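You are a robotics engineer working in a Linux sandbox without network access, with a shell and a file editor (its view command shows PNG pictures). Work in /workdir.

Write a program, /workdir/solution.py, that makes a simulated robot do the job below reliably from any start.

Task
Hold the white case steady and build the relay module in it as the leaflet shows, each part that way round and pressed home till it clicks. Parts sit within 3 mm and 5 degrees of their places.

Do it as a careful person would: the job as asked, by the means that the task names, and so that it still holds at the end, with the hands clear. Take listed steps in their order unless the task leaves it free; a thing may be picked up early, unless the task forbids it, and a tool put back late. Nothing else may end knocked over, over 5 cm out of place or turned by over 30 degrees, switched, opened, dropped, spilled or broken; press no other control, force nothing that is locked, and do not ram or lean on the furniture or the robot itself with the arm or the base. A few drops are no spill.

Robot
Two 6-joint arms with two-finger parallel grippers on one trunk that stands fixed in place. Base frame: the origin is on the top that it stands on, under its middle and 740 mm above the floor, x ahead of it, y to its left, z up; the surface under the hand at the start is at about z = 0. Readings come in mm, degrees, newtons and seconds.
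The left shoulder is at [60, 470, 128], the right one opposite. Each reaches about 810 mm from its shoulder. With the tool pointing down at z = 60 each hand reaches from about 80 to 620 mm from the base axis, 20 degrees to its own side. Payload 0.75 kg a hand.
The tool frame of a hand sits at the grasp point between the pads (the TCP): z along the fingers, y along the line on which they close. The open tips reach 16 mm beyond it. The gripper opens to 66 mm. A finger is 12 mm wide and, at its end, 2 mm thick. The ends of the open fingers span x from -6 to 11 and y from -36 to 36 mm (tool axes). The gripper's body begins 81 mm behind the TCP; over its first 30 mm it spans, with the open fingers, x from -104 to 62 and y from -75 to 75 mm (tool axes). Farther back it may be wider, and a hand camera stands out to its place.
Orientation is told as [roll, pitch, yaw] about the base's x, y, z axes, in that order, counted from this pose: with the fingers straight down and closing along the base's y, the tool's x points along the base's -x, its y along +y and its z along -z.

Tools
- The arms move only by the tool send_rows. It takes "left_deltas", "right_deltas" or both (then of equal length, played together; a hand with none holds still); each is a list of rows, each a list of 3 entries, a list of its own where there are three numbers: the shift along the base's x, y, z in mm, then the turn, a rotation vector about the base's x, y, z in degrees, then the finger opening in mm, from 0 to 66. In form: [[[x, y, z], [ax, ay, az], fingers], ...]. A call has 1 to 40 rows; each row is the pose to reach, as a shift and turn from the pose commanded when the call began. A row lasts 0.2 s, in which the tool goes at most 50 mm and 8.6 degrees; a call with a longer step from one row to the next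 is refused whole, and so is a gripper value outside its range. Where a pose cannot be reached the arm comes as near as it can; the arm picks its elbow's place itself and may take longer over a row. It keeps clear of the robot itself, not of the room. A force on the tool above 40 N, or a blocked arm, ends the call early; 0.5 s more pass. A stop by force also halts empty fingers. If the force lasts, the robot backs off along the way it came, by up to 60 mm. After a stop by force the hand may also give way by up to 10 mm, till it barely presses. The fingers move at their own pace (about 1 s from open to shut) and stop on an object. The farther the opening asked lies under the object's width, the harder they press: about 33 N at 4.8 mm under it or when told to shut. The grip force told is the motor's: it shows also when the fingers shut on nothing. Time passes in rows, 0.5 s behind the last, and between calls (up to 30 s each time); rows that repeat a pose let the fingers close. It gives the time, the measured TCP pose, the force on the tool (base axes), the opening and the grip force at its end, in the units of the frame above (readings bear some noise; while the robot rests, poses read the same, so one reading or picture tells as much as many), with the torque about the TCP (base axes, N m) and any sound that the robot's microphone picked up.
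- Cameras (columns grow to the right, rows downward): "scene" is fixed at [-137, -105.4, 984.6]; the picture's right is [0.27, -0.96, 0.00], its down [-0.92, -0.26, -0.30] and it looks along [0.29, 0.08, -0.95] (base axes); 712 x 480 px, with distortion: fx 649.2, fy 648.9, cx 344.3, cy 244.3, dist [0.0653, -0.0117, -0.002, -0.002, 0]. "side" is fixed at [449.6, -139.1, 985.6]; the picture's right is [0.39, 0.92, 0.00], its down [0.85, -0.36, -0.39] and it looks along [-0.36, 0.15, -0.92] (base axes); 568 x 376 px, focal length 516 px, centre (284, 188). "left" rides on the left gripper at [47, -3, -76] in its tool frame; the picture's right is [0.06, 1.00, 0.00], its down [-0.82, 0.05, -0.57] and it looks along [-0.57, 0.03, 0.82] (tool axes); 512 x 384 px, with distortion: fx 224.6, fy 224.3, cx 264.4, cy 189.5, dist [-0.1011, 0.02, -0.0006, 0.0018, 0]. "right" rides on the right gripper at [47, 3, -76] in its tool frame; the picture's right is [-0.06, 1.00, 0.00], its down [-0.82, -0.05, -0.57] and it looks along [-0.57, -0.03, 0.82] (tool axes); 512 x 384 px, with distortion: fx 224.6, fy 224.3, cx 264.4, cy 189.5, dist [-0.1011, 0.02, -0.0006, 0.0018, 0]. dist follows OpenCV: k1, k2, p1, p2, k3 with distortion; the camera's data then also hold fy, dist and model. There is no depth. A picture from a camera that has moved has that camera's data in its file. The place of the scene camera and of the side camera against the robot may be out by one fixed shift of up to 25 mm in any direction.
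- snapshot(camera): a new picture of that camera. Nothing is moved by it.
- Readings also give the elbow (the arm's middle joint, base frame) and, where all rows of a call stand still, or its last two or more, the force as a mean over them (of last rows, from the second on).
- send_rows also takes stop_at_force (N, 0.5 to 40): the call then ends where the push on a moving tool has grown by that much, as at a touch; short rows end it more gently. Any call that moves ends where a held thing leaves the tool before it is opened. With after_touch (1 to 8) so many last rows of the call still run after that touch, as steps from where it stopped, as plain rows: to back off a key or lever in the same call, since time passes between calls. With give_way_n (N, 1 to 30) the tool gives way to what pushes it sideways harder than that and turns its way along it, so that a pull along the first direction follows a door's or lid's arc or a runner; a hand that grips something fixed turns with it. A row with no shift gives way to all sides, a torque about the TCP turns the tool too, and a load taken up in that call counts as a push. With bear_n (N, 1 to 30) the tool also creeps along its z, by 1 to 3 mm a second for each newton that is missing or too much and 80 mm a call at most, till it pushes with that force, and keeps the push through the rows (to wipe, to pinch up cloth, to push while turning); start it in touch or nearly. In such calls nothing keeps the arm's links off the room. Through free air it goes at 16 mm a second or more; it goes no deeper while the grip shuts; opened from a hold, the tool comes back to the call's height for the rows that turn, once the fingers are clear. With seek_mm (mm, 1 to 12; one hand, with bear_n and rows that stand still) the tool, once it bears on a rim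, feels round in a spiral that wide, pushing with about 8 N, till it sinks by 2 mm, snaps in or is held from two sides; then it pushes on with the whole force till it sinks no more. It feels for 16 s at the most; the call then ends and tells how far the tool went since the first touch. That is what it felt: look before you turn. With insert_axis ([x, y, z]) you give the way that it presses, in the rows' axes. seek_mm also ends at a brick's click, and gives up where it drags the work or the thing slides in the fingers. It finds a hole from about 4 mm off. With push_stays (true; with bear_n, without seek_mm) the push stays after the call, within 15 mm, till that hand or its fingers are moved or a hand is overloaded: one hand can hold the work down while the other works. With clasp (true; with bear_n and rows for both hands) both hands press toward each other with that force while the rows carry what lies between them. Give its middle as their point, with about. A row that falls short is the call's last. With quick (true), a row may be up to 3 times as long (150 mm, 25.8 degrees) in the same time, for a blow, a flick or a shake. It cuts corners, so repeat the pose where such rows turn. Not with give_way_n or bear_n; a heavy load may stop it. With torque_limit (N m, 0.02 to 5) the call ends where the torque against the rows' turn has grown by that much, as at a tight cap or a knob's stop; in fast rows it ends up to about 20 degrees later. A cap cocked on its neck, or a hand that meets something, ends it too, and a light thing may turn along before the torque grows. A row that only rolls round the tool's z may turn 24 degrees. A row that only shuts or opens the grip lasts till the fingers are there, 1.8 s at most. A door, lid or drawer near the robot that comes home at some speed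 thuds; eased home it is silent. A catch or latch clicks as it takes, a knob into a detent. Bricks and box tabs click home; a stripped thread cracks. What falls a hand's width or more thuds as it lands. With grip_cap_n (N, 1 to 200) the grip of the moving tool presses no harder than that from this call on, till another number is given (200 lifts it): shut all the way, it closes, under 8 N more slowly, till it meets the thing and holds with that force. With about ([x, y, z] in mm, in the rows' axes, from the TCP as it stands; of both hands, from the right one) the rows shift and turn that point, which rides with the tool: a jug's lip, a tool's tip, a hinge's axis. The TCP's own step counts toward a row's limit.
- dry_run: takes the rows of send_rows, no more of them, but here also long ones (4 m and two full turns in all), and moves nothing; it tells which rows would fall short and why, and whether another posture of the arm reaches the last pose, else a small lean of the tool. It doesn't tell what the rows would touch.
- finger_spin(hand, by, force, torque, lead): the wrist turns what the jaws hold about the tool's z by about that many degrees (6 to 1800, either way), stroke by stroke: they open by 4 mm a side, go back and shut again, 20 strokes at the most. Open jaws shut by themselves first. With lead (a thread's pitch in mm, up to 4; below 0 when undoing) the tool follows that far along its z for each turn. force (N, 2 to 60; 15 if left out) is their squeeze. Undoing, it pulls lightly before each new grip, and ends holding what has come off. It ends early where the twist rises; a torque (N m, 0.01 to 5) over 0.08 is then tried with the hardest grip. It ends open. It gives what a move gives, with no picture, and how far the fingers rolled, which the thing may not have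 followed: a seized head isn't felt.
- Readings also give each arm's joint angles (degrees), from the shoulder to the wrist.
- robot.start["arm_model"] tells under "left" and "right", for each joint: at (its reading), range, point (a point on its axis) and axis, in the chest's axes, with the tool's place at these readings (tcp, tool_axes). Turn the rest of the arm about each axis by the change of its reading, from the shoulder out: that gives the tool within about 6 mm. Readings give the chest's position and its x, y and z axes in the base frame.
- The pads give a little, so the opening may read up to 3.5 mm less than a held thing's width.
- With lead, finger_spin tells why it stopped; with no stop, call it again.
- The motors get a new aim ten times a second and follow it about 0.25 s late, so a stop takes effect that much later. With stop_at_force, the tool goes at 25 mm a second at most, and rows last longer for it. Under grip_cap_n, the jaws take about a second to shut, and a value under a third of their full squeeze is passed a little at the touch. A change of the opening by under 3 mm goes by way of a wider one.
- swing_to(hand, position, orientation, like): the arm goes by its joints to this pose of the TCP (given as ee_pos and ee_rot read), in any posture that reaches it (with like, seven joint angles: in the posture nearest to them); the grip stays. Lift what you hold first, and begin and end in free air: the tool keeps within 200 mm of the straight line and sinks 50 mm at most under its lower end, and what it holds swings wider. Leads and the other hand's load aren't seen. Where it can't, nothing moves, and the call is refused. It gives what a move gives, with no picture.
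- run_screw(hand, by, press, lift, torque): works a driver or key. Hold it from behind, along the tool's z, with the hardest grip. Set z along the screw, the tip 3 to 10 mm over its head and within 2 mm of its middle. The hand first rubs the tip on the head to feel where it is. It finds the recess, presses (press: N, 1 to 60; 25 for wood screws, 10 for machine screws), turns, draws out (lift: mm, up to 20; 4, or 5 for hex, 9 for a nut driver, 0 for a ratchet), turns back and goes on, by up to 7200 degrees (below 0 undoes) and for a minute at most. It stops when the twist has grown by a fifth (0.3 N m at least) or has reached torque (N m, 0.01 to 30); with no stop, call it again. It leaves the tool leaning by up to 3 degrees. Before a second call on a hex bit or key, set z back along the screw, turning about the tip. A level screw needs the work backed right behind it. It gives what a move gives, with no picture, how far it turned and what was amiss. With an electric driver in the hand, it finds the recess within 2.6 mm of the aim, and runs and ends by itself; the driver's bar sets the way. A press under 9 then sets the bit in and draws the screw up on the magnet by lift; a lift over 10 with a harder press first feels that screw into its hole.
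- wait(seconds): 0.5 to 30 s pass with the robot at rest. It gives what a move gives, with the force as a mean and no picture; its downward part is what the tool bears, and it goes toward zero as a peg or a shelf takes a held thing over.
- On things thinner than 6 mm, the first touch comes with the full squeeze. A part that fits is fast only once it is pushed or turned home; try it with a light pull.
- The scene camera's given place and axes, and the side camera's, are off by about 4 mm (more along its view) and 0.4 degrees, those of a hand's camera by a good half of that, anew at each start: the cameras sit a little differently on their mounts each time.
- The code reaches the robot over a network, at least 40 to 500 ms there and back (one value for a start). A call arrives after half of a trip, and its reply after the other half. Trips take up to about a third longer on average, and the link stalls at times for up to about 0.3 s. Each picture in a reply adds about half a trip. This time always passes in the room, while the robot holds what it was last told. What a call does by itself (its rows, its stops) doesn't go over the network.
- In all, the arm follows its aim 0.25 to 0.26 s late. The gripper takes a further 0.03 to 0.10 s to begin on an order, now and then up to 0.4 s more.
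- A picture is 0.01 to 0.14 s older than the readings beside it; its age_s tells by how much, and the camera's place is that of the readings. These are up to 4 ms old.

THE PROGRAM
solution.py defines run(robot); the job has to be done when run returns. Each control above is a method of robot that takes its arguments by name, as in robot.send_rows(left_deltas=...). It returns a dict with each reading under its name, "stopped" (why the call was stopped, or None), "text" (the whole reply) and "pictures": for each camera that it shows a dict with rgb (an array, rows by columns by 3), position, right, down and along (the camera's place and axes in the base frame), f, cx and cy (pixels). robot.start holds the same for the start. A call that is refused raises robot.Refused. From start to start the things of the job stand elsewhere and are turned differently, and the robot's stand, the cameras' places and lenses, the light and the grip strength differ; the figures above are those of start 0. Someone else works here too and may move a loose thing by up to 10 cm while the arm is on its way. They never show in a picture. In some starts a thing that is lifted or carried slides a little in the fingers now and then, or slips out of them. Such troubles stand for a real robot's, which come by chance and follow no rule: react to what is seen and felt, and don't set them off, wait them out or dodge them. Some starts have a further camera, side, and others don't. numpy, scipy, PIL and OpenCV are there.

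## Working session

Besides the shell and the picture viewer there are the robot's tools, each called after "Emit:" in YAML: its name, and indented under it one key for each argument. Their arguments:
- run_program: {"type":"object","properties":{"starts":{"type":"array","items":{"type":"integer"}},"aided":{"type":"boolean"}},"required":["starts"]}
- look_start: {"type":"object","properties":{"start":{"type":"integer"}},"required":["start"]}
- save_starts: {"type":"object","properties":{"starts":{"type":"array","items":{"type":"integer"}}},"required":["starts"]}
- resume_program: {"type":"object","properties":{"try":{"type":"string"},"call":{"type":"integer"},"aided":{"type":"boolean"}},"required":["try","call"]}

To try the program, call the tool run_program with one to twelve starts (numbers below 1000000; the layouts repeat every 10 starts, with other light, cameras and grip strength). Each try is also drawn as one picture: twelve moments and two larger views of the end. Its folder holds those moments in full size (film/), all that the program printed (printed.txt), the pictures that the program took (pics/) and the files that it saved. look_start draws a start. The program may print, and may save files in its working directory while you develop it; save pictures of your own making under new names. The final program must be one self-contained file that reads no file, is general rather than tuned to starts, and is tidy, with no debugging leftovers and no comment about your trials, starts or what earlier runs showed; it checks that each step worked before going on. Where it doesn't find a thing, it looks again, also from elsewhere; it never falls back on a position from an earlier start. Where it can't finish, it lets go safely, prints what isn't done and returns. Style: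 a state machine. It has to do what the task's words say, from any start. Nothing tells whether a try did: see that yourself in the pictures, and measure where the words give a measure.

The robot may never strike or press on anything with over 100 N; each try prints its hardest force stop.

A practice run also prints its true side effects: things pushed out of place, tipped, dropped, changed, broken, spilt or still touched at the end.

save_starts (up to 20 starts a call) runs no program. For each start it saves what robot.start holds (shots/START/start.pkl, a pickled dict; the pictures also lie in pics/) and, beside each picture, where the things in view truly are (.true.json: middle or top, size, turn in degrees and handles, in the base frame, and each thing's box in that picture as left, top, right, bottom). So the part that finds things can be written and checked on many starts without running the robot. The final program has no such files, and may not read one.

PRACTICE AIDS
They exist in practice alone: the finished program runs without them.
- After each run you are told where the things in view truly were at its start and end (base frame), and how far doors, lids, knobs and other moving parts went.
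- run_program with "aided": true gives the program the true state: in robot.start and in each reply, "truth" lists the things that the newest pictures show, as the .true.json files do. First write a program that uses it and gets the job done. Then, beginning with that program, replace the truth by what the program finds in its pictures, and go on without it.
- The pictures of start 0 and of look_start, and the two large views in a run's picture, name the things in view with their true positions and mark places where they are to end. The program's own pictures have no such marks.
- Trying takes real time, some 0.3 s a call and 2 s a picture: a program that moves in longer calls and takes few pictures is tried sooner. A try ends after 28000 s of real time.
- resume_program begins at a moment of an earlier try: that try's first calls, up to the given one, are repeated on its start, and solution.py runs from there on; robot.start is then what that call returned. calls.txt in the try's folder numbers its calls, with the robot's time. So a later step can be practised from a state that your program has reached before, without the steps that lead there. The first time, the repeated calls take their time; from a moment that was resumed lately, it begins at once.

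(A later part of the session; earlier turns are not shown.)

```bash
cd /workdir; cat src/d_view.py src/d_wsearch.py
```

```text
# ----------------------------------------------------------------------------
# Seeing: fitting a model's edges to a picture gives its pose in the camera.
# ----------------------------------------------------------------------------


class View:
    """One picture with its lens. All model poses in it are in the camera's frame."""

    def __init__(self, picture):
        self.rgb = np.asarray(picture['rgb'], np.float32)
        self.smooth = cv2.GaussianBlur(self.rgb, (0, 0), 0.7)
        self.size = np.array(self.rgb.shape[1::-1])
        self.focal = np.array([picture['f'], picture.get('fy', picture['f'])])
        self.centre = np.array([picture['cx'], picture['cy']])
        self.dist = np.array(picture.get('dist', np.zeros(5)), float)
        axes = np.array([picture['right'], picture['down'], picture['along']], float).T
        self.given = shift(*picture['position'])
        self.given[:3, :3] = Rotation.from_matrix(axes).as_matrix()
        self.eye, self.fingers, self.colours = None, [], None

    @property
    def pose(self):
        return self.eye.pose() if self.eye else self.given

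    def project(self, points):
        depth = np.maximum(points[..., 2], 1.0)
        x, y = points[..., 0] / depth, points[..., 1] / depth
        k1, k2, p1, p2, k3 = self.dist[:5]
        r2 = np.minimum(x * x + y * y, 4.0)
        gain = 1 + r2 * (k1 + r2 * (k2 + r2 * k3))
        u = x * gain + 2 * p1 * x * y + p2 * (r2 + 2 * x * x)
        v = y * gain + 2 * p2 * x * y + p1 * (r2 + 2 * y * y)
        return np.stack([u, v], axis=-1) * self.focal + self.centre

    def inside(self, pixels, margin=2):
        return ((pixels > margin) & (pixels < self.size - 1 - margin)).all(axis=-1)

    def sample(self, pixels):
        flat = pixels.reshape(len(pixels), -1, 2).astype(np.float32)
        found = cv2.remap(self.smooth, flat[..., 0], flat[..., 1], cv2.INTER_LINEAR,
                          borderMode=cv2.BORDER_REPLICATE)
        return found.reshape(*pixels.shape[:-1], 3)


def crowding(middles, spans):
    """How many of the lengths lie on top of each one in the picture, itself included."""
    ways, apart = unit(spans), middles - middles[:, None]
    along = np.abs((apart * ways[:, None]).sum(axis=2))
    across = np.abs(apart[..., 0] * ways[:, 1:] - apart[..., 1] * ways[:, :1])
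    overlap = np.clip(1 - along / np.linalg.norm(spans, axis=1), 0, 1)
    return (overlap * np.exp(-0.5 * (across / 1.5) ** 2) * (np.abs(ways @ ways.T) > 0.97)).sum(axis=1)


class Edges:
    """The lengths of edge that a group of bodies should show, and the contrast across each."""

    def __init__(self, view, group, pose, others, up):
        bodies = [(shape, pose @ place) for shape, place in group] + list(others)
        points = np.concatenate([apply(place, shape.points) for shape, place in group])
        halves = np.concatenate([shape.halves @ place[:3, :3].T for shape, place in group])
        seen, half = apply(pose, points), halves @ pose[:3, :3].T
        span = view.project(seen + half) - view.project(seen - half)
        keep = np.flatnonzero(view.inside(view.project(seen), 4) & (seen[:, 2] > 20)
                              & (np.linalg.norm(span, axis=1) > 1.5))
        distance = np.linalg.norm(seen[keep], axis=1)
        keep = keep[cast(bodies + view.fingers, np.zeros(3), unit(seen[keep]))[0] > distance - 0.6]
        rays, across = unit(seen[keep]), unit(np.cross(seen[keep], half[keep]))
        rays = np.r_[rays + across * 1.3 / view.focal[0], rays - across * 1.3 / view.focal[0]]
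        depth, colour, normal = cast(bodies + view.fingers, np.zeros(3), rays)
        level = np.where(normal.any(axis=1), np.abs(normal @ up), 1.0)
        shade = np.log(PALETTE[colour] * (SIDE_SHADE + (1 - SIDE_SHADE) * level)[:, None] + 15)
        n = len(keep)
        contrast = shade[:n] - shade[n:]
        same = colour[:n] == colour[n:]
        height = (rays * normal).sum(axis=1) * np.minimum(depth, 1e4)
        flat = same & ((normal[:n] * normal[n:]).sum(axis=1) > 0.9) & (np.abs(height[:n] - height[n:]) < 2)
        own = NAMES.index('finger') in group[0][0].colours
        at_finger = (colour[:n] == NAMES.index('finger')) | (colour[n:] == NAMES.index('finger'))
        good = ~flat & (~same if own else ~at_finger)
        keep = keep[good]
        self.points, self.halves = points[keep], halves[keep]
        self.across = across[good] @ pose[:3, :3]
        shiny = colour == NAMES.index('silver')
        self.contrast, self.same = contrast[good], (same | shiny[:n] | shiny[n:])[good]
        self.worth = (np.clip(np.linalg.norm(span[keep], axis=1) / 8, 0.3, 1) * np.where(self.same, 0.5, 1)
                      / crowding(view.project(seen[keep]), span[keep]))
        self.pixels = self.normals = self.peaks = self.spots = self.reach = None

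    def measure(self, view, pose, reach):
        """Samples the picture across each length: how much each offset looks like that edge."""
        seen, half = apply(pose, self.points), self.halves @ pose[:3, :3].T
        self.pixels = view.project(seen)
        span = (view.project(seen + half) - view.project(seen - half)) / 2
        self.normals = unit(span)[:, ::-1] * [1, -1]
        towards = view.project(seen + 0.1 * self.across @ pose[:3, :3].T) - self.pixels
        self.normals *= np.sign((towards * self.normals).sum(axis=1))[:, None]
        offsets, taps = np.arange(-reach - 2, reach + 3), np.linspace(-0.75, 0.75, 5)
        grid = (self.pixels[:, None, None] + self.normals[:, None, None] * offsets[:, None, None]
                + span[:, None, None] * taps[:, None])
        profile = view.sample(grid).mean(axis=2)
        rise = profile[:, 2:] - profile[:, :-2]
        relative = rise / ((profile[:, 2:] + profile[:, :-2]) / 2 + 25)
        brightness = self.contrast.mean(axis=1)
        hue = self.contrast - brightness[:, None]
        sure = np.where(self.same, 0.0, np.clip(np.abs(brightness) / 0.5, 0, 1))
        light = relative.mean(axis=2) * np.where(brightness < 0, -1, 1)[:, None]
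        wrong_way = np.where(self.same, 0.7, 0.6 - 1.1 * sure)[:, None]
        tint = (relative * unit(hue)[:, None]).sum(axis=2)
        tinted = np.clip(np.linalg.norm(hue, axis=1) / 0.3, 0, 1)[:, None]
        response = (np.where(light > 0, light, -light * wrong_way) * (1 - 0.6 * tinted * (1 - sure[:, None]))
                    + 1.5 * tinted * tint)
        peak = (response[:, 1:-1] > response[:, :-2]) & (response[:, 1:-1] >= response[:, 2:])
        strength = np.clip((response[:, 1:-1] - 0.02) / 0.12, 0, 1) * view.inside(grid[:, 2:-2, 2], 1)
        rival = cv2.dilate(response.astype(np.float32), np.ones((1, 9), np.uint8))[:, 1:-1]
        self.peaks = strength * peak * np.clip(response[:, 1:-1] / np.maximum(rival, 1e-6), 0, 1)
        steepest = summit(np.linalg.norm(rise, axis=2), 1.5)
        self.spots = offsets[2:-2] + np.where(np.abs(steepest) < 1.3, steepest, summit(response))
        self.reach = reach

    def offsets(self, view, pose):
        return ((view.project(apply(pose, self.points)) - self.pixels) * self.normals).sum(axis=1)

    def slopes(self, view, pose, pivot):
        """Change of each offset with a twist of the group about a frame of its own."""
        base = self.offsets(view, pose)
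        nudged = [pose @ pivot @ from_twist(0.01 * axis) @ inverse(pivot) for axis in np.eye(6)]
        return base, np.stack([self.offsets(view, p) - base for p in nudged], axis=1) / 0.01

    def match(self, offsets, blur):
        """For each length, the residual to the edges found near it, and a weight."""
        gaps = self.spots - offsets[:, None]
        odds = self.peaks * np.exp(-0.5 * (gaps / blur) ** 2)
        total = odds.sum(axis=1)
        return (odds * gaps).sum(axis=1) / (total + 1e-9), total / (total + 0.25)


def summit(values, limit=0.5):
    """Sub-sample place of the top of a parabola through each three neighbours."""
    curve = 2 * values[:, 1:-1] - values[:, :-2] - values[:, 2:]
    place = 0.5 * (values[:, 2:] - values[:, :-2]) / np.maximum(curve, 1e-6)
    return np.where(curve > 0, np.clip(place, -limit, limit), limit)


@dataclass
class Fit:
    pose: np.ndarray           # in the camera's frame
    support: float = 0.0       # how much of the model's edges the picture shows
    count: int = 0             # lengths of edge in sight
    seen: np.ndarray = None    # in the base frame
    quality: float = 0.0       # by edges and colours together


def fit(view, group, guess, doubt, others=(), pivot=None, up=None, reach=10):
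    """Refines the pose of a rigid group of bodies in the camera's frame.

    doubt: how far off the guess may be (mm and degrees, in the pivot's axes).
    """
    pivot = shift(*group[0][0].middle) if pivot is None else pivot
    up = guess[:3, 2] if up is None else up
    doubt, twist = np.array(doubt, float), np.zeros(6)

    def posed(values):
        return guess @ pivot @ from_twist(values) @ inverse(pivot)

    rounds = ((reach, (2.5, 1.8, 1.4)), (5, (1.4, 1.1, 0.9)), (3, (0.9, 0.8, 0.8)))
    for number, (span, blurs) in enumerate(rounds):
        if number < 2:
            edges = Edges(view, group, posed(twist), others, up)
            if len(edges.points) < 8:
                return Fit(guess)
            worth = edges.worth
        edges.measure(view, posed(twist), span)
        if number == 0 and reach > 4:
            twist = best_start(edges, edges.slopes(view, guess, pivot)[1], doubt, worth)
        for blur in blurs:
            offsets, slopes = edges.slopes(view, posed(twist), pivot)
            residual, weight = edges.match(offsets, blur)
            weighted = slopes.T * (weight * worth)
            information = weighted @ slopes + np.diag(doubt ** -2.0)
            twist = twist + np.linalg.solve(information, weighted @ residual - twist / doubt ** 2)
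    _, weight = edges.match(edges.offsets(view, posed(twist)), 0.8)
    return Fit(posed(twist), float(weight @ worth / worth.sum() / 0.8), len(worth))


def best_start(edges, slopes, doubt, worth):
    """The twist that lays most edges on the picture's, by sampling ever nearer the best ones."""
    random = np.random.default_rng(0)
    rows = np.arange(len(worth))[:, None]
    field = np.pad(edges.peaks, ((0, 0), (1, 1))).astype(np.float32)
    best, scale = np.zeros((1, 6)), 1.0
    for count, width in ((2500, 1.6), (900, 1.3), (500, 1.0)):
        trials = np.r_[best, best[random.integers(len(best), size=count)]
                       + random.normal(size=(count, 6)) * doubt * scale]
        soft = np.minimum(cv2.GaussianBlur(field, (9, 1), width) * 2.5 * width, 1) * worth[:, None]
        soft[:, [0, -1]] = 0
        columns = np.clip(np.rint(slopes @ trials.T).astype(int) + edges.reach + 1, 0, field.shape[1] - 1)
        score = soft[rows, columns].sum(axis=0) / worth.sum() - 0.004 * ((trials / doubt) ** 2).sum(axis=1)
        best, scale = trials[np.argsort(-score)[:12]], scale * 0.35
    return best[0]
# ----------------------------------------------------------------------------
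# Searching: a model's colours are tried all over the table.
# ----------------------------------------------------------------------------

FAMILIES = (('table',), ('white', 'fins', 'hood', 'silver', 'label', 'screen'), ('socket', 'tray', 'black'),
            ('pcb', 'header', 'plug'), ('band', 'blue'), ('key', 'red'), ('orange',), ('yellow',))
FAMILY = np.array([next((k for k, names in enumerate(FAMILIES) if name in names), -1) for name in NAMES])


def soft(value, limit, width):
    return 0.5 + 0.5 * np.tanh((value - limit) / width)


class Colours:
    """How much each pixel of a view looks like each family of colours."""

    def __init__(self, view, covers, balls):
        self.view = view
        logs = np.log(cv2.GaussianBlur(view.rgb, (0, 0), 0.8) + 8)
        red, green = logs[..., 0] - logs[..., 2], logs[..., 1] - logs[..., 2]
        table = (red > -0.7) & (red < -0.14) & (green > -0.33) & (green < -0.02) & (logs[..., 2] > 4.4)
        if table.mean() > 0.02:
            logs += np.log(PALETTE[0] + 8) - np.median(logs[table], axis=0)
        light = logs.mean(axis=2) - np.log(PALETTE[0] + 8).mean()
        warmth, verdure = logs[..., 0] - logs[..., 2], logs[..., 1] - logs[..., ::2].mean(axis=2)
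        warm, blue = soft(warmth, 0.3, 0.15), soft(-warmth, 0.68, 0.14)
        green = soft(verdure, 0.2, 0.07) * (1 - warm)
        plain = (1 - warm) * (1 - blue) * (1 - green)
        dark, lit, cool = soft(-light, 0.45, 0.15), soft(light, -0.9, 0.15), soft(-warmth, 0.235, 0.05)
        yellow, red = soft(verdure / np.maximum(warmth, 0.3), 0.26, 0.08), soft(-verdure, 0.09, 0.06)
        bluish = soft(-warmth, 0.235 + 0.25 * np.clip(light, -0.4, 0), 0.05)
        self.maps = np.stack([plain * lit * bluish, plain * lit * (1 - cool), plain * dark, green, blue,
                              warm * red, warm * (1 - red) * (1 - yellow), warm * yellow], axis=2)
        self.maps[..., 5] = cv2.dilate(self.maps[..., 5], np.ones((5, 5), np.uint8))
        glare = cv2.dilate(soft(view.smooth.min(axis=2), 240, 8), np.ones((5, 5), np.uint8))
        self.maps = np.maximum(self.maps, 0.5 * glare[..., None])
        self.maps[self.covered(view.fingers + covers, balls)] = -1

    def covered(self, bodies, balls):
        view = self.view
        columns, rows = np.meshgrid(*[np.arange(2, side, 4.0) for side in view.size])
        pixels = (np.c_[columns.ravel(), rows.ravel()] - view.centre) / view.focal
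        flat = cv2.undistortPoints(pixels[:, None], np.eye(3), view.dist)[:, 0]
        hit = np.isfinite(cast(bodies, np.zeros(3), unit(np.c_[flat, np.ones(len(flat))]))[0])
        hit = cv2.dilate(hit.reshape(rows.shape).astype(np.uint8), np.ones((3, 3), np.uint8))
        hidden = cv2.resize(hit, tuple(view.size), interpolation=cv2.INTER_NEAREST)
        for centre, ball in zip(apply(inverse(view.pose), balls[:, :3]), balls):
            if centre[2] > max(60, 0.6 * norm(centre[:2])):
                radius = int((ball[3] + 8) * view.focal[0] / centre[2])
                cv2.circle(hidden, tuple(int(value) for value in view.project(centre)), radius, 1, -1)
        hidden = hidden > 0
        hidden[[0, -1]] = hidden[:, [0, -1]] = True
        return hidden

    def scores(self, pattern, pose, shifts=np.zeros((1, 3)), doubt=0.07):
        """How well a pattern matches, for each shift of a pose in the camera's frame; doubt counts for hidden parts."""
        points, family, parts, shares = pattern
        spots = self.view.project(apply(pose, points) + shifts[:, None])
        spots = np.clip(spots + 0.5, 0, self.view.size - 1).astype(np.int32)
        values = self.maps[spots[..., 1], spots[..., 0], family]
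        in_sight = (values >= 0).astype(np.float32) @ parts
        matches, weights = np.maximum(values, 0) @ parts / (in_sight + 1e-6), in_sight * shares
        share, evidence = weights.sum(axis=1), (np.log(matches + 0.04) * weights).sum(axis=1)
        return np.exp((evidence - 0.07 - (doubt - 0.07) * (1 - share)) / (share + 0.06))


def pattern_of(group, eye, floor, count):
    """Points of a group, and of the table round its foot, as seen from eye.

    They fall into parts by colour and by side, and every part has to match.
    """
    outline = np.concatenate([apply(place, shape.points) for shape, place in group])
    feet = eye[:2] + (outline[:, :2] - eye[:2]) * (eye[2] - floor) / np.maximum(eye[2] - outline[:, 2:], 60)
    low, high = np.maximum(feet.min(axis=0), -240), np.minimum(feet.max(axis=0), 240)
    spacing = np.sqrt(np.prod(np.maximum(high - low, 10)) / (8 * count))
    rim = int(np.clip(9 / spacing, 2, 9))
    xs, ys = np.meshgrid(*[np.arange(a - rim * spacing, b + rim * spacing, spacing) for a, b in zip(low, high)])
    ground = np.c_[xs.ravel(), ys.ravel(), np.full(xs.size, floor)]
    rays = unit(ground - eye)
    depth, colour, _ = cast(group, eye, rays)
    hit = np.isfinite(depth)
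    points = np.where(hit[:, None], eye + rays * np.minimum(depth, 1e5)[:, None], ground)
    near = cv2.dilate(hit.reshape(xs.shape).astype(np.uint8), np.ones((2 * rim + 1,) * 2, np.uint8)).ravel() > 0
    near &= cKDTree(outline[outline[:, 2] < floor + 16]).query(points)[0] < np.where(hit, 80, 45)
    family, part = FAMILY[colour], 4 * FAMILY[colour]
    near &= family >= 0
    for large in np.flatnonzero(np.bincount(family[near], minlength=1) > 0.15 * near.sum()):
        own = points[near & (family == large), :2]
        x, y = ((points[:, :2] - own.mean(axis=0)) / (own.std(axis=0) + 1)).T
        part += (family == large) * (2 * (x > y) + (x > -y))
    kinds = np.unique(part[near])
    members = [np.flatnonzero(near & (part == kind)) for kind in kinds]
    roots = np.sqrt(np.bincount(family[near]))
    shares = np.maximum(roots / roots.sum(), np.minimum(0.05 * roots, 0.13))[kinds // 4]
    shares /= np.bincount(kinds // 4)[kinds // 4]
    shares /= shares.sum()
    random = np.random.default_rng(2)
    picks = [random.permutation(chosen)[:int(np.ceil(count * share))] for chosen, share in zip(members, shares)]
    parts = np.repeat(np.eye(len(picks), dtype=np.float32), [len(chosen) for chosen in picks], axis=0)
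    picks = np.concatenate(picks)
    return points[picks], family[picks], parts / parts.sum(axis=0), shares


def grid_of(middle, reach, spacing):
    ticks = [np.arange(-(side // spacing), side // spacing + 1) * spacing for side in np.broadcast_to(reach, 2)]
    return np.array([[middle[0] + x, middle[1] + y, 0] for x in ticks[0] for y in ticks[1]])


def candidates(colours, group, base, middle, reach, yaws, count):
    """Likely poses of a group that lies like base, anywhere within reach of the middle."""
    view, camera, eye = colours.view, inverse(colours.view.pose), colours.view.pose[:3, 3]
    size = norm(group[0][0].high[:2] - group[0][0].low[:2])
    spacing = np.clip(size / 14, 4, 12)
    group = [(shape, base @ place) for shape, place in group]

    def seen_at(spot, yaw, points):
        return pattern_of(group, apply(inverse(upright(*spot, yaw)), eye), 0, points)

    def swept(pattern, spots, yaw):
        return colours.scores(pattern, camera @ turn(z=yaw), spots @ camera[:3, :3].T, 0.6 if size < 80 else 0.07)

    spots = grid_of(middle, reach, spacing)
    spots = spots[view.inside(view.project(apply(camera, spots)), -60)]
    if not len(spots):
        return []
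    scores = np.array([swept(seen_at(spots.mean(axis=0), yaw, 80), spots, yaw) for yaw in yaws])
    found = []
    for _ in range(count):
        row, column = np.unravel_index(scores.argmax(), scores.shape)
        spot, yaw = spots[column], yaws[row]
        scores[:, np.linalg.norm(spots - spot, axis=1) < max(size / 3, 18)] = 0
        for fineness in (2, 5):
            pattern, near = seen_at(spot, yaw, 240), grid_of(spot, 4.1 * spacing / fineness, spacing / fineness)
            turns = yaw + np.arange(-3, 4) * 8 / fineness
            local = np.array([swept(pattern, near, turned) for turned in turns])
            row, column = np.unravel_index(local.argmax(), local.shape)
            spot, yaw = near[column], turns[row]
        found.append((float(local.max()), upright(*spot, yaw) @ base))
    return sorted(found, key=lambda pair: -pair[0])
```

```bash
cd /workdir; cat src/e_kin.py src/f_arm.py
```

```text
# ----------------------------------------------------------------------------
# Arms: kinematics, the room they take, and ways round obstacles.
# ----------------------------------------------------------------------------

HANDS = ('left', 'right')
FINGERS_DOWN = np.diag([-1.0, 1.0, -1.0, 1.0])
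UPPER_ARM, FOREARM, WRIST_TO_TCP = np.array([59.55, 0.0, 300.0]), 300.0, 199.7
JOINT_LOW = np.array([-170.0, -60.0, 12.0, -150.0, -100.0, -172.0])
JOINT_HIGH = np.array([170.0, 68.0, 172.0, 150.0, 123.0, 172.0])
OPEN = 66.0
PAD = shift(3, 0, 10)


def mirror(hand):
    return 1.0 if hand == 'right' else -1.0


def shoulder(hand):
    return np.array([60.0, -470.0 * mirror(hand), 128.0])


def hinge(axis, angles):
    """Turns about a coordinate axis, for any array of angles."""
    angles = np.radians(angles)
    poses = np.zeros(np.shape(angles) + (4, 4)) + np.eye(4)
    i, j = (axis + 1) % 3, (axis + 2) % 3
    poses[..., i, i] = poses[..., j, j] = np.cos(angles)
    poses[..., j, i], poses[..., i, j] = np.sin(angles), -np.sin(angles)
    return poses


def links(hand, joints):
    """Frames of the upper arm, the forearm, the wrist and the TCP, for one posture or many."""
    sign, angle = mirror(hand), np.asarray(joints, float).T
    upper = shift(*shoulder(hand)) @ hinge(2, sign * angle[0]) @ hinge(1, angle[1])
    fore = upper @ shift(*UPPER_ARM) @ hinge(1, angle[2] - 90) @ hinge(0, sign * angle[3])
    wrist = fore @ shift(FOREARM) @ hinge(1, angle[4])
    return upper, fore, wrist, wrist @ hinge(0, sign * angle[5]) @ shift(WRIST_TO_TCP) @ hinge(1, 90)


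def tcp_at(hand, joints):
    return links(hand, joints)[3]


def joints_for(hand, pose, near=np.zeros(6)):
    """Joint angles for a TCP pose, elbow up, the forearm rolled as in near; None if too far."""
    sign = mirror(hand)
    wrist = pose[:3, 3] - WRIST_TO_TCP * pose[:3, 2] - shoulder(hand)
    upper, reach = norm(UPPER_ARM), norm(wrist)
    if not 20 < reach < upper + FOREARM - 0.1:
        return None
    offset = np.arctan2(UPPER_ARM[0], UPPER_ARM[2])
    at_shoulder = np.arccos((upper ** 2 + reach ** 2 - FOREARM ** 2) / (2 * upper * reach))
    at_elbow = np.arccos((upper ** 2 + FOREARM ** 2 - reach ** 2) / (2 * upper * FOREARM))
    pan, lean, elbow = np.degrees([np.arctan2(wrist[1], wrist[0]),
                                   np.arctan2(norm(wrist[:2]), wrist[2]) - at_shoulder - offset,
                                   np.pi - at_elbow + offset])
    rest = (inverse(turn(z=pan) @ turn(y=lean + elbow - 90)) @ pose @ turn(y=-90))[:3, :3]
    roll, pitch, spin = np.degrees([np.arctan2(rest[1, 0], -rest[2, 0]),
                                    np.arccos(np.clip(rest[0, 0], -1, 1)),
                                    np.arctan2(rest[0, 1], rest[0, 2])])
    joints = np.array([sign * pan, lean, elbow, sign * roll, pitch, sign * spin])
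    if abs(wrapped(joints[3] - near[3])) > 90:
        joints[3:] = wrapped(joints[3] + 180), -pitch, wrapped(joints[5] + 180)
    return joints


def reachable(hand, pose, near=np.zeros(6)):
    """Joint angles for a pose, if they lie within the joints' working ranges."""
    joints = joints_for(hand, pose, near)
    return joints if joints is not None and ((joints > JOINT_LOW) & (joints < JOINT_HIGH)).all() else None


def postures_for(hand, poses, near=np.zeros(6)):
    """Joint angles for the poses in turn, as far as they can be reached."""
    return list(itertools.takewhile(lambda joints: joints is not None, (reachable(hand, pose, near) for pose in poses)))


def jacobian(hand, joints):
    """TCP shift (mm) and turn (degrees) for a degree of each joint."""
    here = tcp_at(hand, joints)
    return np.stack([step_between(here, there) / 0.01 for there in tcp_at(hand, joints + 0.01 * np.eye(6))], axis=1)


def pointing(position, yaw=0.0, pitch=0.0, roll=0.0):
    """A TCP pose with the fingers down, then leant in its own axes."""
    return shift(*position) @ turn(z=yaw) @ FINGERS_DOWN @ turn(y=pitch) @ turn(x=roll)


def beads(first, last, count):
    """Balls (x, y, z, radius) in a row."""
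    return np.linspace(first, last, count)


def twins(*balls):
    """Balls with their mirror images across y."""
    return np.r_[np.array(balls, float), np.array(balls) * [1, -1, 1, 1]]


UPPER_BALLS = np.r_[beads([0, 0, 100, 28], [0, 0, 260, 28], 5), twins([0, 28, 300, 26], [60, 22, 300, 28])]
FORE_BALLS = np.r_[beads([45, 0, 0, 28], [150, 0, 0, 26], 4), [[186, 0, 0, 33], [258, 0, -14, 32]],
                   twins([229, 23, -3, 31], [262, 9, 10, 22], [298, 11, 3, 24])]
WRIST_BALLS = twins([9, 10, -3, 23], [37, 10, 11, 26], [58, 11, 16, 23], [42, 7, -19, 20])
HAND_BALLS = np.r_[beads([10, -64, -94, 15], [10, 64, -94, 15], 7), beads([-11, -65, -94, 15], [-11, 65, -94, 15], 7),
                   [[0, 0, -130, 32], [-42, 0, -122, 18], [50, 0, -81, 14], [32, 0, -98, 12]],
                   twins([-78, 7, -121, 14], [-98, 12, -112, 15])]
TIP_BALLS = np.array([[x, y, z, r] for z, y, r, xs in ((14.5, 1.5, 1.5, (-0.3, 6.9)), (10.5, 1.5, 1.5, (-1.5, 7.6)),
                                                       (6, 2, 2, (-2.3, 7.8)), (1, 3, 3, (-2.8, 7.7)),
                                                       (-6, 4.5, 4.5, (-3.5, 7.5)), (-16, 8, 7.5, (-4, 7)))
                      for x in xs])
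ROOT_BALLS = np.array([[-6, 14, -33, 12], [9, 14, -33, 12], [-8, 22, -55, 17], [10, 22, -55, 18]], float)


def both_fingers(balls, opening):
    return twins(*balls + [0, opening / 2, 0, 0])


def hand_balls(opening):
    return np.r_[HAND_BALLS, both_fingers(np.r_[TIP_BALLS, ROOT_BALLS], opening)]


def placed(frames, balls):
    """Balls carried into the base frame by one frame or many."""
    centres = balls[:, :3] @ np.swapaxes(frames[..., :3, :3], -1, -2) + frames[..., None, :3, 3]
    return np.concatenate([centres, np.broadcast_to(balls[:, 3:], centres.shape[:-1] + (1,))], axis=-1)


def arm_balls(hand, joints, tool_balls):
    groups = UPPER_BALLS, FORE_BALLS, WRIST_BALLS, tool_balls
    return np.concatenate([placed(frame, balls) for frame, balls in zip(links(hand, joints), groups)], axis=-2)


POST_BALLS = np.r_[[[0, 0, 14, 50], [0, 0, 36, 49], [0, 0, 74, 40]], beads([-10, 0, 115, 23], [-198, 0, 640, 23], 24)]
BASE_BALLS = np.array([[60 + x, y, z, r] for y in (-470, 470)
                       for x, z, r in ((0, 15, 66), (0, 60, 66), (0, 130, 60), (-140, 30, 70))])
SHOULDER_BALLS = twins([60, 470, 128, 135])
NO_BALLS = np.zeros((0, 4))
BASE_PLATES = [(shift(60, y) @ turn(z=yaw), np.array([-102.0, -42, 0]), np.array([102.0, 42, 78]))
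               for y in (-470, 470) for yaw in (0, 45, 90, 135)]
WALL_Y = 597.0
MARGIN, ARM_GAP = 25.0, 8.0
WAYS_OUT = [unit(np.array([0.0, 0, 1]))] + [unit(np.array([np.cos(angle), np.sin(angle), rise]))
                                            for rise in (2.5, 0.9, 0.15) for angle in np.radians(np.arange(0, 360, 45))]


def ball_gaps(balls, others):
    nearest = (cdist(balls[..., :3].reshape(-1, 3), others[:, :3]) - others[:, 3]).min(axis=1, initial=np.inf)
    return nearest.reshape(balls.shape[:-1]) - balls[..., 3]


def box_gaps(balls, boxes):
    centres, gaps = balls[..., :3].reshape(-1, 3).T.copy(), np.inf
    for pose, low, high in boxes:
        local = pose[:3, :3].T @ (centres - apply(pose, (low + high) / 2)[:, None])
        beyond = np.abs(local) - (high - low)[:, None] / 2
        gaps = np.minimum(gaps, np.sqrt((np.maximum(beyond, 0) ** 2).sum(axis=0)) + np.minimum(beyond.max(axis=0), 0))
    return (gaps - balls[..., 3].ravel()).reshape(balls.shape[:-1])


class Room:
    """What one arm, with what it holds, has to keep clear of."""

    def __init__(self, hand, tool_balls, boxes, balls=NO_BALLS, load_balls=NO_BALLS):
        self.hand, self.tool_balls, self.loaded = hand, np.r_[tool_balls, load_balls], len(load_balls)
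        self.boxes, self.balls = BASE_PLATES + boxes, np.r_[POST_BALLS, BASE_BALLS, balls]

    def clearance(self, postures):
        """The least gap in mm for each posture."""
        whole = arm_balls(self.hand, np.atleast_2d(postures), self.tool_balls)
        upper_arm, balls = np.split(whole, [len(UPPER_BALLS)], axis=1)
        gripper = whole[:, -len(self.tool_balls):]
        gaps = np.minimum(np.minimum(ball_gaps(balls, self.balls), box_gaps(balls, self.boxes)),
                          balls[..., 2] - balls[..., 3])
        if self.loaded:
            load = np.s_[:, -self.loaded:]
            gaps[load] = np.minimum(gaps[load], ball_gaps(balls[load], SHOULDER_BALLS))
        own = np.linalg.norm(gripper[:, :, None, :3] - upper_arm[:, None, :, :3], axis=-1)
        own = own - gripper[:, :, None, 3] - upper_arm[:, None, :, 3]
        return np.min([gaps.min(axis=1), (WALL_Y - whole[..., 1] - whole[..., 3]).min(axis=1), own.min(axis=(1, 2))],
                      axis=0)

    def way_out(self, start, margin=MARGIN):
        """Postures that lead from a tight spot to where there is more room, upward where that will do."""
        path, lengths = [start], np.arange(6, 73, 6)
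        for _ in range(3):
            here, pose, best = self.clearance(path[-1])[0], tcp_at(self.hand, path[-1]), (1.0, [])
            for way in WAYS_OUT if here < margin - 2 else ():
                leg = postures_for(self.hand, [shift(*way * length) @ pose for length in lengths], path[-1])
                gaps = self.clearance([path[-1], *leg])
                dips = np.maximum.accumulate(np.maximum(min(here, 12) - gaps, 0))
                effort = np.r_[0, lengths][:len(gaps)] * (0.16 - 0.14 * way[2])
                gains = np.minimum(gaps, margin) - here - 8 * dips - effort
                best = max(best, (gains.max(), leg[:gains.argmax()]), key=lambda pair: pair[0])
            path += best[1]
        return path

    def route(self, start, goal):
        """Postures from start to goal: out of any tight spot, through free air, and in again."""
        out, back = self.way_out(start), self.way_out(goal)
        for first, last, margin in ((out, back, MARGIN), ([start], [goal], MARGIN), (out, back, MARGIN / 2)):
            corners = self.crossing(first[-1], last[-1], margin)
            if corners is not None:
                return spaced([*first, *corners, *last[::-1]])
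        return None

    def crossing(self, start, goal, margin):
        """Corners of a way from start to goal that keeps the margin, or as much of it as the two ends allow."""
        ends = np.minimum(self.clearance([start, goal]) - 2, margin)
        random = np.random.default_rng(1)

        def raised(joints, height):
            pose = shift(*random.normal(size=2) * height / 4, height) @ tcp_at(self.hand, joints)
            found = reachable(self.hand, pose, joints)
            return joints if found is None or abs(found[5] - joints[5]) > 90 else found

        def is_free(path):
            spots = tcp_at(self.hand, path)[:, :3, 3]
            away = np.linalg.norm(spots[:, None] - spots[[0, -1]], axis=2)
            needed = np.minimum((ends + 0.15 * away).min(axis=1), margin)
            return all((self.clearance(path[k::5]) >= needed[k::5]).all() for k in range(min(5, len(path))))

        for attempt in range(160):
            heights = random.uniform(0.3, 1, size=2) * min(40 + 15 * attempt, 260)
            corners = [raised(start, heights[0]), raised(goal, heights[1])] if attempt else []
            if attempt > 12 and attempt % 2:
                middle = np.mean(corners, axis=0) + random.normal(size=6) * [15, 10, 10, 8, 15, 50]
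                corners.insert(1, np.clip(middle, JOINT_LOW, JOINT_HIGH))
            if is_free(spaced([start, *corners, goal])):
                return corners
        return None


def spaced(corners):
    """Postures at most 1.5 degrees apart along straight lines between the corners."""
    rates = np.array([1, 1, 1, 0.6, 0.6, 0.4]) / 1.5
    return np.concatenate([corners[:1]] + [np.linspace(a, b, int(np.abs((b - a) * rates).max()) + 2)[1:]
                                           for a, b in zip(corners, corners[1:])])
# ----------------------------------------------------------------------------
# Moving: each joint sticks until its aim is beyond a band round where it stands.
# ----------------------------------------------------------------------------

USUAL_DROOP = np.array([0, -0.5, 0.2, 0, 0, 0])
STIFFNESS = np.array([2.7, 4.6, 4.8, 1.1, 2.5, 0.28])  # N m a degree


def bend(hand, joints, force, point=None):
    """How far the joints give under a force at the pads, or at a point of what they hold."""
    pose = tcp_at(hand, joints)
    lever = ((pose @ PAD)[:3, 3] if point is None else point) - pose[:3, 3]
    return jacobian(hand, joints).T @ np.r_[np.degrees(force), np.cross(lever, force)] / 1000 / STIFFNESS


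class Trouble(Exception):
    """A step did not go as it should."""


class Blocked(Trouble):
    """An arm could not go where it was to go."""


class Arm:
    """One arm. Its joints and pose are what it reads, put right by the joints' offsets; its aim is as sent."""

    def __init__(self, hand, link):
        self.hand, self.link = hand, link
        self.opening, self.offsets, self.droop = OPEN, np.zeros(6), USUAL_DROOP
        self.given_mount = self.mount = None
        self.read(link.reply)
        self.aim, self.adrift = self.read_pose, True

    @property
    def joints(self):
        return self.reading + self.offsets

    @property
    def pose(self):
        return tcp_at(self.hand, self.joints)

    def read(self, reply):
        pose = shift(*reply[self.hand + '_ee_pos'])
        pose[:3, :3] = Rotation.from_euler('xyz', reply[self.hand + '_ee_rot'], degrees=True).as_matrix()
        self.reading = np.delete(np.array(reply[self.hand + '_joint angles'], float), 2)
        self.read_pose = pose @ FINGERS_DOWN
        rates, error = jacobian(self.hand, self.reading), step_between(tcp_at(self.hand, self.reading), self.read_pose)
        self.reading += np.linalg.solve(rates.T @ rates + 2 * np.eye(6), rates.T @ error)
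        self.gap = reply[self.hand + '_opening']
        self.force = np.array(reply.get(self.hand + '_mean force', reply[self.hand + '_contact_force']))

    def solve(self, pose):
        return joints_for(self.hand, pose, self.reading)

    def band(self):
        """Half the friction band of each joint; the shoulder's grows with the arm's reach."""
        _, fore, wrist, _ = links(self.hand, self.joints)
        reach = sum(norm((frame[:3, 3] - shoulder(self.hand))[:2]) for frame in (fore, wrist)) / 600
        return np.array([0.12, 0.42 + 0.5 * reach, 0.34, 0.12, 0.12, 0.1])

    def lead(self):
        """How far each joint's aim is ahead of it."""
        aimed = self.solve(self.aim)
        return self.droop.copy() if aimed is None else wrapped(aimed - self.reading)

    def play(self, poses, opening=None, free=True, heading=None, **options):
        """Sends the aim through poses, one a row."""
        if opening is not None:
            self.opening = float(np.clip(opening, 0, OPEN))
        before = self.reading
        reply = self.link.send({self: poses}, **options)
        if 'out of reach' in reply['text']:
            self.aim = tcp_at(self.hand, self.reading + self.droop)
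        elif free and not reply['stopped']:
            lead, band, moved = self.lead(), self.band(), self.reading - before
            sliding = np.sign(moved if heading is None else heading) * (np.abs(moved) > 0.25)
            self.droop = np.where(sliding, lead - sliding * band, np.clip(self.droop, lead - band, lead + band))
        return reply

    def grip(self, opening, **options):
        return self.play([self.aim], opening, free=False, **options)

    def aim_at(self, aim, speed=8.0, rest=0, **options):
        """Takes the aim to a pose in short, even rows."""
        step = step_between(self.aim, aim)
        count = min(int(np.ceil(max(norm(step[:3]) / speed, norm(step[3:]) / 3, 1))), 36)
        rows = [stepped(self.aim, step * k / count) for k in range(1, count + 1)]
        return self.play(rows + [aim] * rest, **options)

    def aim_for(self, goal, slack=0.0):
        """The aim that just draws the arm to the goal.

        Wrist joints that are within slack degrees stay, and the stiffer joints make up for them.
        """
        wanted = self.solve(goal)
        if wanted is None:
            raise Blocked(f'the {self.hand} arm cannot reach its goal')
        error = wrapped(wanted - self.joints)
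        stays = (np.abs(error) < slack) & (np.arange(6) >= 3)
        if stays.any():
            rates = jacobian(self.hand, self.joints)[:3]
            error[:3] += np.linalg.solve(rates[:, :3], rates[:, stays] @ error[stays])
        pull = np.clip(error / [0.02, 0.1, 0.04, 0.1, 0.1, 0.1], -1, 1)
        lead = np.where(stays, self.lead(), error + self.droop + pull * self.band())
        return tcp_at(self.hand, self.reading + lead)

    def relax(self):
        """Takes any push off the hand."""
        aim = self.aim_for(self.pose)
        if norm(step_between(self.aim, aim)) > 1:
            self.aim_at(aim, free=False)

    def aim_to_push(self, goal, force):
        """The aim that draws the arm to the goal and there makes its pads push with a force."""
        joints = self.line(goal)[-1]
        onward = np.linalg.solve(jacobian(self.hand, joints), np.r_[unit(force), 0, 0, 0])
        leads = self.droop + self.band() * np.clip(onward / 0.03, -1, 1) + bend(self.hand, joints, force)
        return tcp_at(self.hand, joints - self.offsets + leads)

    def aim_to_stand(self, joints, force=np.zeros(3), point=None):
        """The aim that keeps the arm in a posture while it pushes with a force."""
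        return tcp_at(self.hand, joints - self.offsets + self.droop + bend(self.hand, joints, force, point))

    def may_reach(self, pose, opening):
        """Asks the robot, which keeps its hands off its own body by a margin, whether a pose is allowed."""
        joints = joints_for(self.hand, pose)
        step = step_between(self.aim, pose if joints is None else tcp_at(self.hand, joints - self.offsets))
        reply = self.link.call('dry_run', **{self.hand + '_deltas': [[step[:3].tolist(), step[3:].tolist(), opening]]})
        return 'no clear posture' not in reply['text'] or 'other arm' in reply['text']

    def settle(self, goal, tolerance=0.5, axis=(0, 0, 1), tries=5):
        """Brings the arm to a goal nearby; it may be farther off along the axis than across it."""
        for _ in range(tries):
            error = step_between(self.pose, goal)
            along = error[:3] @ axis
            if max(norm(error[:3] - along * np.array(axis)), abs(along) / 2.5, norm(error[3:]) / 2.5) < tolerance:
                return True
            self.check(self.aim_at(self.aim_for(goal, slack=0.5), rest=1))
        return False

    def check(self, reply):
        if reply['stopped'] or 'out of reach' in reply['text']:
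            raise Blocked(f'the {self.hand} arm was held up: {reply["stopped"] or "out of reach"}')
        return reply

    def line(self, goal):
        """Postures along a straight way of the TCP."""
        step = step_between(self.pose, goal)
        count = int(max(norm(step[:3]) / 3, norm(step[3:]), 1)) + 1
        path = [self.joints]
        for share in np.arange(1, count + 1) / count:
            path.append(joints_for(self.hand, stepped(self.pose, step * share), path[-1]))
            if path[-1] is None:
                raise Blocked(f'the {self.hand} arm cannot reach its goal')

    def swing(self, joints):
        """Goes to a posture nearby by the joints; this also makes the aim known exactly."""
        aimed = joints - self.offsets + USUAL_DROOP
        pose = tcp_at(self.hand, aimed)
        angles = Rotation.from_matrix((pose @ FINGERS_DOWN)[:3, :3]).as_euler('xyz', degrees=True)
        reply = self.link.call('swing_to', hand=self.hand, position=pose[:3, 3].tolist(), orientation=angles.tolist(),
                               like=np.insert(aimed, 2, 0).tolist())
        self.adrift = 'is now the measured' in reply['text']
        self.aim, self.droop = self.read_pose if self.adrift else pose, USUAL_DROOP
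        self.check(reply)

    def travel(self, path, opening=None):
        """Runs along a path; where the wrist lies straight, poses do not tell its posture, so there it swings."""
        straight = np.abs(path[:, 4]) < 10
        straight[0] |= self.adrift
        while straight.any() and not straight[straight.argmax():].all():
            first = straight.argmax()
            last = first + straight[first:].argmin()
            if first > 1:
                self.follow(path[:first], opening)
            self.swing(path[last])
            path, straight = np.r_[[self.joints], path[last:]], np.r_[False, straight[last:]]
        self.follow(path, opening)

    def follow(self, path, opening=None, speed=30.0, **options):
        """Runs along closely spaced postures, easing in and out."""
        heading = np.gradient(path, axis=0)
        pulls = np.clip(heading / (0.05 * np.abs(heading).max() + 1e-9), -1, 1)
        aims = tcp_at(self.hand, path - self.offsets + self.droop + self.band() * pulls)
        ending = np.trunc(pulls[-8:].mean(axis=0) * 1.1)
        steps = [step_between(a, b) for a, b in zip([self.aim, *aims], aims)]
        cost = np.cumsum([max(norm(s[:3]) / speed, norm(s[3:]) / 6.0, 1e-6) for s in steps])
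        rows, done = [], 0.0
        while done < cost[-1] - 1e-6:
            done = min(done + min(1.0, 0.4 + 0.6 * done, 0.2 + 0.5 * (cost[-1] - done)), cost[-1])
            k = min(np.searchsorted(cost, done), len(aims) - 1)
            before = cost[k - 1] if k else 0.0
            rows.append(stepped(aims[k - 1] if k else self.aim, steps[k] * (done - before) / (cost[k] - before)))
        while len(rows) > 40:
            self.check(self.play(rows[:40], opening, free=False))
            rows = rows[40:]
        return self.check(self.play(rows, opening, heading=ending, **options))

    def slide(self, goal, opening=None, speed=14.0, **options):
        return self.follow(self.line(goal), opening, speed, **options)

    def rise(self, height):
        """Goes straight up, as far as the arm reaches."""
        for share in (1, 0.7, 0.4) if height > 5 else ():
            goal = shift(z=share * height) @ self.pose
            if reachable(self.hand, goal, self.joints) is not None:
                return self.slide(goal)


class Link:
    """The robot's controls, keeping both arms' readings up to date."""

    def __init__(self, robot):
        self.robot, self.reply = robot, robot.start
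        self.arms = {hand: Arm(hand, self) for hand in HANDS}
        self.fixed_cameras = [camera for camera in ('scene', 'side') if camera in robot.start['pictures']]
        self.clicks = self.pops = 0

    def send(self, aims, **options):
        """Sends the aims of one arm or both through poses, one a row."""
        for arm, poses in aims.items():
            steps = [step_between(arm.aim, pose) for pose in poses]
            options[arm.hand + '_deltas'] = [[s[:3].tolist(), s[3:].tolist(), arm.opening] for s in steps]
        reply = self.call('send_rows', **options)
        for arm, poses in aims.items():
            arm.aim = poses[-1]
            if 'is now the measured' in reply['text']:
                arm.aim, arm.droop, arm.adrift = arm.read_pose, USUAL_DROOP, True
            arm.adrift |= 'out of reach' in reply['text']
        return reply

    def ramp(self, aims, speed=5.0, rest=1):
        """Takes the aims of both arms to poses nearby, in step."""
        steps = {arm: step_between(arm.aim, aim) for arm, aim in aims.items()}
        count = int(np.clip(max(max(norm(s[:3]) / speed, norm(s[3:]) / 3) for s in steps.values()) + 1, 1, 36))
        shares = np.minimum(np.arange(1, count + rest + 1) / count, 1)
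        return self.send({arm: [stepped(arm.aim, step * share) for share in shares] for arm, step in steps.items()})

    def call(self, control, **arguments):
        try:
            reply = getattr(self.robot, control)(**arguments)
        except self.robot.Refused as refusal:
            raise Trouble(f'{control} was refused: {refusal}')
        if 'left_ee_pos' in reply:
            self.reply = reply
            for arm in self.arms.values():
                arm.read(reply)
        heard = str(reply.get('heard'))
        self.clicks += heard.count('snap') + heard.count('click')
        self.pops += heard.count('pop')
        return reply
```

```bash
cd /workdir; cat src/g_things.py src/g_world.py
```

```text
# ----------------------------------------------------------------------------
# The things of the job, and the leaflet's steps.
# ----------------------------------------------------------------------------

DOWN, TO_BACK, TO_FRONT = np.array([0.0, 0, -1]), np.array([0.0, 1, 0]), np.array([0.0, -1, 0])
BOARD_Z = 8.0
SOCKET_Z = BOARD_Z + 4.4
HOOD_Z = BOARD_Z + 2.1
PLUG_Z = BOARD_Z + 7.5
RAIL_HEIGHT = 12.0

TRAY_PLACES = {'orange relay 1': (-71.2, 30), 'blue relay 1': (-23.2, 30), 'blue relay 2': (24.8, 30),
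               'orange relay 2': (72.8, 30), 'radio': (-75, -30), 'converter': (-31, -30),
               'fuse': (7, -30), 'display': (67, -30)}


@dataclass(eq=False)
class Grip:
    """Where the fingers take a thing, in its frame."""
    width: float
    opening: float       # before and after the hold
    middle: tuple        # x and y of the pads
    tips_z: float
    yaws: tuple          # directions in which the hand may face
    pitches: tuple       # leans of the hand, the best first
    slack: float = 3.5   # by how much the width may be off

    def grasps(self):
        """Every grasp, with a small cost for being less handy."""
        return [(grasp_pose(self, yaw, pitch), 0.03 * rank)
                for yaw in self.yaws for rank, pitch in enumerate(self.pitches)]

    def is_met_by(self, gap):
        return abs(gap - self.width + 1) < self.slack


@dataclass
class Step:
    """One part's way home, in the case's frame."""
    name: str
    kind: str
    hand: str
    home: np.ndarray
    axis: np.ndarray
    depth: float         # from meeting the rim to home

    @property
    def is_sideways(self):
        return self.axis is not DOWN

    @property
    def hides_case(self):
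        return self.kind in ('board', 'hood')

    def short_of_home(self, gap):
        return shift(*-self.axis * gap) @ self.home


LEANS = (0, -6, -12, -18, -24, -30, -36, 8, 16, 24)
GRIPS = {
    'left ear': Grip(24, 44, (-89.3, 0), 4.0, (0, 180), (-45, -50, -40, -54, -34, -28, -22, 22, 28, 34)),
    'right ear': Grip(24, 44, (89.3, 0), 4.0, (180, 0), (-45, -50, -40, -54, -34, -28, -22, 22, 28, 34)),
    'board': Grip(14, 30, (5.6, 0), 14.0, (90, -90), LEANS + (30,)),
    'hood': Grip(56, 66, (0, 0), 26.0, (0, 180), LEANS + (30,)),
    'orange': Grip(29, 43, (0, 0), 16.5, (0, 180), LEANS),
    'blue': Grip(29, 43, (0, 0), 14.0, (0, 180), LEANS),
    'converter': Grip(32, 46, (0, 0), 13.0, (0, 180), LEANS),
    'radio': Grip(32, 46, (0, 0), 14.0, (0, 180), LEANS),
    'fuse': Grip(22, 36, (0, 0), 13.0, (0, 180), LEANS),
    'display': Grip(38, 52, (0, 0), 9.5, (0, 180), LEANS),
    'plug': Grip(22, 36, (0, -5), 4.0, (90, -90), LEANS),
}
STEPS = (
    [Step('board', 'board', 'left', shift(z=BOARD_Z), DOWN, 14 - BOARD_Z)]
    + [Step(name, name.split()[0], 'right', shift(x, 0, SOCKET_Z), DOWN, 5.5)
       for name, x in (('orange relay 1', -63), ('blue relay 1', -46), ('blue relay 2', -29),
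                       ('orange relay 2', -12), ('converter', 27), ('fuse', 63), ('radio', 46))]
    + [Step('hood', 'hood', 'left', shift(z=HOOD_Z), DOWN, 36),
       Step('display', 'display', 'right', shift(36, 0, HOOD_Z + 41.8), DOWN, 6.5)]
    + [Step('front left plug', 'plug', 'right', upright(-36, -47.3, PLUG_Z, 0), TO_BACK, 8),
       Step('front right plug', 'plug', 'left', upright(36, -47.3, PLUG_Z, 0), TO_BACK, 8),
       Step('back right plug', 'plug', 'left', upright(36, 47.3, PLUG_Z, 180), TO_FRONT, 8),
       Step('back left plug', 'plug', 'right', upright(-36, 47.3, PLUG_Z, 180), TO_FRONT, 8)])

BULKS = {
    'case': [(-80, 80, -46, 46, 0, 14), (-102, 102, -12, 12, 0, 14)],
    'board': [(-76.5, 76.5, -42.5, 42.5, 0, 1.6), (-72.5, 71, -18, 18, 0, 10.1), (-1.4, 12.6, -20, 20, 0, 31.7)]
    + [(x - 13, x + 13, y - 7, y + 7, 0, 20.4) for x in (-36, 36) for y in (-35.5, 35.5)],
    'rails': [(-50, 50, -48, 48, 0, 12)],
}


def grasp_pose(grip, yaw, pitch):
    """The tool's pose in the thing's frame."""
    tool = pointing((0, 0, 0), yaw, pitch)
    pad, corners = apply(tool, [3.0, 0, 10]), apply(tool, [[-1.8, 0, 16], [8.4, 0, 16]])
    return shift(grip.middle[0] - pad[0], grip.middle[1] - pad[1], grip.tips_z - corners[:, 2].min()) @ tool


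class Thing:
    """A thing lies by itself, sits in another, or is held by an arm: its host."""

    def __init__(self, name, kind, place=None, host=None):
        self.name, self.kind, self.shape = name, kind, SHAPES.get(kind)
        self.floor = RAIL_HEIGHT if kind == 'board' else 0.0
        self.put(host, place)

    def put(self, host, place):
        self.host, self.place = host, place
        self.seen, self.site, self.astray = {}, None, False

    def fall(self):
        """It has left the hand, and has to be looked for below it."""
        pose = self.pose()
        self.put(None, upright(*pose[:2, 3], 0, yaw_of(pose)))
        self.floor, self.astray = 0.0, True

    def pose(self, arm=None):
        """Its pose; for an arm, as that arm's camera last saw it."""
        if isinstance(self.host, Thing):
            return self.host.pose(arm) @ self.place
        if self.host:
            return self.host.pose @ self.place
        return self.seen[arm].pose() if arm in self.seen else self.place

    def root(self):
        return self.host.root() if isinstance(self.host, Thing) else self

    def bulk(self):
        if self.kind in BULKS:
            return [(np.array(b[::2], float), np.array(b[1::2], float)) for b in BULKS[self.kind]]
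        return [(self.shape.low, self.shape.high)]

    def boxes(self):
        if self.kind == 'leaflet':
            sheet = self.pose() @ shift(0, -96, 0) @ turn(x=62)
            return [(sheet, np.array([-210.0, 0, -120]), np.array([210.0, 300, 0]))]
        return [(self.pose(), low, high) for low, high in self.bulk()]

    def balls(self):
        """Balls that fill it, in its host's frame."""
        found = []
        for low, high in self.bulk():
            radius = np.clip((high - low).min() / 2, 5, 12)
            inset = np.minimum(0.75 * radius, (high - low) / 2)
            ticks = [np.linspace(a, b, int(np.ceil((b - a) / 28)) + 1) for a, b in zip(low + inset, high - inset)]
            found += [[*centre, radius] for centre in itertools.product(*ticks)]
        return placed(self.place, np.array(found))
# ----------------------------------------------------------------------------
# The chart: things stand upright on the table and stay put, so their sightings
# tell both where they are and how far the joints and the fixed cameras are off.
# ----------------------------------------------------------------------------

JOINT_DOUBT = [1.5, 1.0, 1.0, 1.5, 2.2, 2.5]
CAMERA_DOUBT = [4, 4, 4, 0.4, 0.4, 0.4]
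SOURCES = ('left', 'right', 'scene', 'side')
DOUBTS = np.r_[JOINT_DOUBT, JOINT_DOUBT, CAMERA_DOUBT, CAMERA_DOUBT, 14, 14, 14]


class Sighting:
    """The pose of a thing in one view."""

    def __init__(self, view, in_camera):
        self.eye, self.in_camera = view.eye, in_camera
        self.rates = np.stack([step_between(self.pose(), self.eye.pose(0.1 * nudge) @ in_camera) / 0.1
                               for nudge in np.eye(len(self.eye.unknowns))], axis=1)

    def pose(self):
        return self.eye.pose() @ self.in_camera


class Eye:
    """Where a camera was when it took a picture, by the chart as it stands."""

    def __init__(self, chart, source, given, arm=None):
        self.chart, self.source, self.given, self.arm = chart, source, given, arm
        self.reading = arm.reading if arm else None
        first = 6 * SOURCES.index(source)
        self.unknowns = list(range(first, first + 6)) + ([] if arm else [24, 25, 26])

    def pose(self, nudge=0.0):
        errors = self.chart.errors[self.unknowns] + nudge
        if self.arm:
            return tcp_at(self.source, self.reading + errors) @ self.arm.mount
        return shift(*errors[6:]) @ self.given @ from_twist(errors[:6])


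@dataclass
class Site:
    """One stay of a thing on the table."""
    pose: np.ndarray
    size: float
    sightings: list


class Chart:
    def __init__(self, arms):
        self.arms, self.errors, self.sites = arms, np.zeros(len(DOUBTS)), []

    def confirm(self, thing, sighting):
        """Takes in a sighting that agrees with a thing's site, instead of older ones from much the same posture."""
        eye, site, cost = sighting.eye, thing.site, self.improve()
        errors, poses, older = self.errors.copy(), [other.pose.copy() for other in self.sites], site.sightings
        site.sightings = [sighting] + older
        self.improve()
        agrees = self.improve() < cost + 30
        if agrees:
            site.sightings = [sighting] + [old for old in older if old.eye.source != eye.source
                                           or (eye.arm and np.abs(old.eye.reading - eye.reading).max() > 15)]
        else:
            self.errors, site.sightings = errors, older
            for other, pose in zip(self.sites, poses):
                other.pose[:] = pose
        self.improve()
        return agrees

    def add(self, thing, sighting):
        """Takes in any sighting; where it does not agree, the thing gets a new site."""
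        if thing.site is None or not self.confirm(thing, sighting):
            pose = sighting.pose()
            thing.put(None, upright(*pose[:2, 3], thing.floor, yaw_of(pose)))
            thing.site = Site(thing.place, norm(thing.shape.high - thing.shape.low), [sighting])
            self.sites.append(thing.site)
            self.improve()

    def equations(self, site, sighting):
        """A sighting's misfit, and its change with the errors and with the site, all in units of doubt."""
        eye, seen = sighting.eye, sighting.pose()
        ray = seen[:3, 3] - eye.pose()[:3, 3]
        smallness = norm(ray) / site.size
        along = np.outer(unit(ray), unit(ray))
        weight = np.diag([0, 0, 0, 1 / (0.8 + smallness), 1 / (0.8 + smallness), 1 / (0.8 + 0.2 * smallness)])
        weight[:3, :3] = (np.eye(3) - along) / 2.5 + along / (2.5 + 0.005 * smallness * norm(ray))
        return weight @ step_between(site.pose, seen), weight @ sighting.rates, -weight[:, [0, 1, 5]]

    def improve(self):
        """One step of least squares; gives the misfit that is left."""
        count = len(DOUBTS) + 3 * len(self.sites)
        rows, sides = [np.eye(len(DOUBTS), count) / DOUBTS[:, None]], [-self.errors / DOUBTS]
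        for k, site in enumerate(self.sites):
            for sighting in site.sightings:
                misfit, by_errors, by_site = self.equations(site, sighting)
                rows.append(np.zeros((6, count)))
                rows[-1][:, sighting.eye.unknowns] = by_errors
                rows[-1][:, len(DOUBTS) + 3 * k:len(DOUBTS) + 3 * k + 3] = by_site
                sides.append(-misfit)
        rows, sides = np.concatenate(rows), np.concatenate(sides)
        change = np.linalg.lstsq(rows, sides, rcond=None)[0]
        self.errors += change[:len(DOUBTS)]
        for site, (x, y, yaw) in zip(self.sites, change[len(DOUBTS):].reshape(-1, 3)):
            site.pose[:] = stepped(site.pose, np.array([x, y, 0, 0, 0, yaw]))
        for k, hand in enumerate(HANDS):
            self.arms[hand].offsets = self.errors[6 * k:6 * k + 6].copy()
        return norm(rows @ change - sides) ** 2
```

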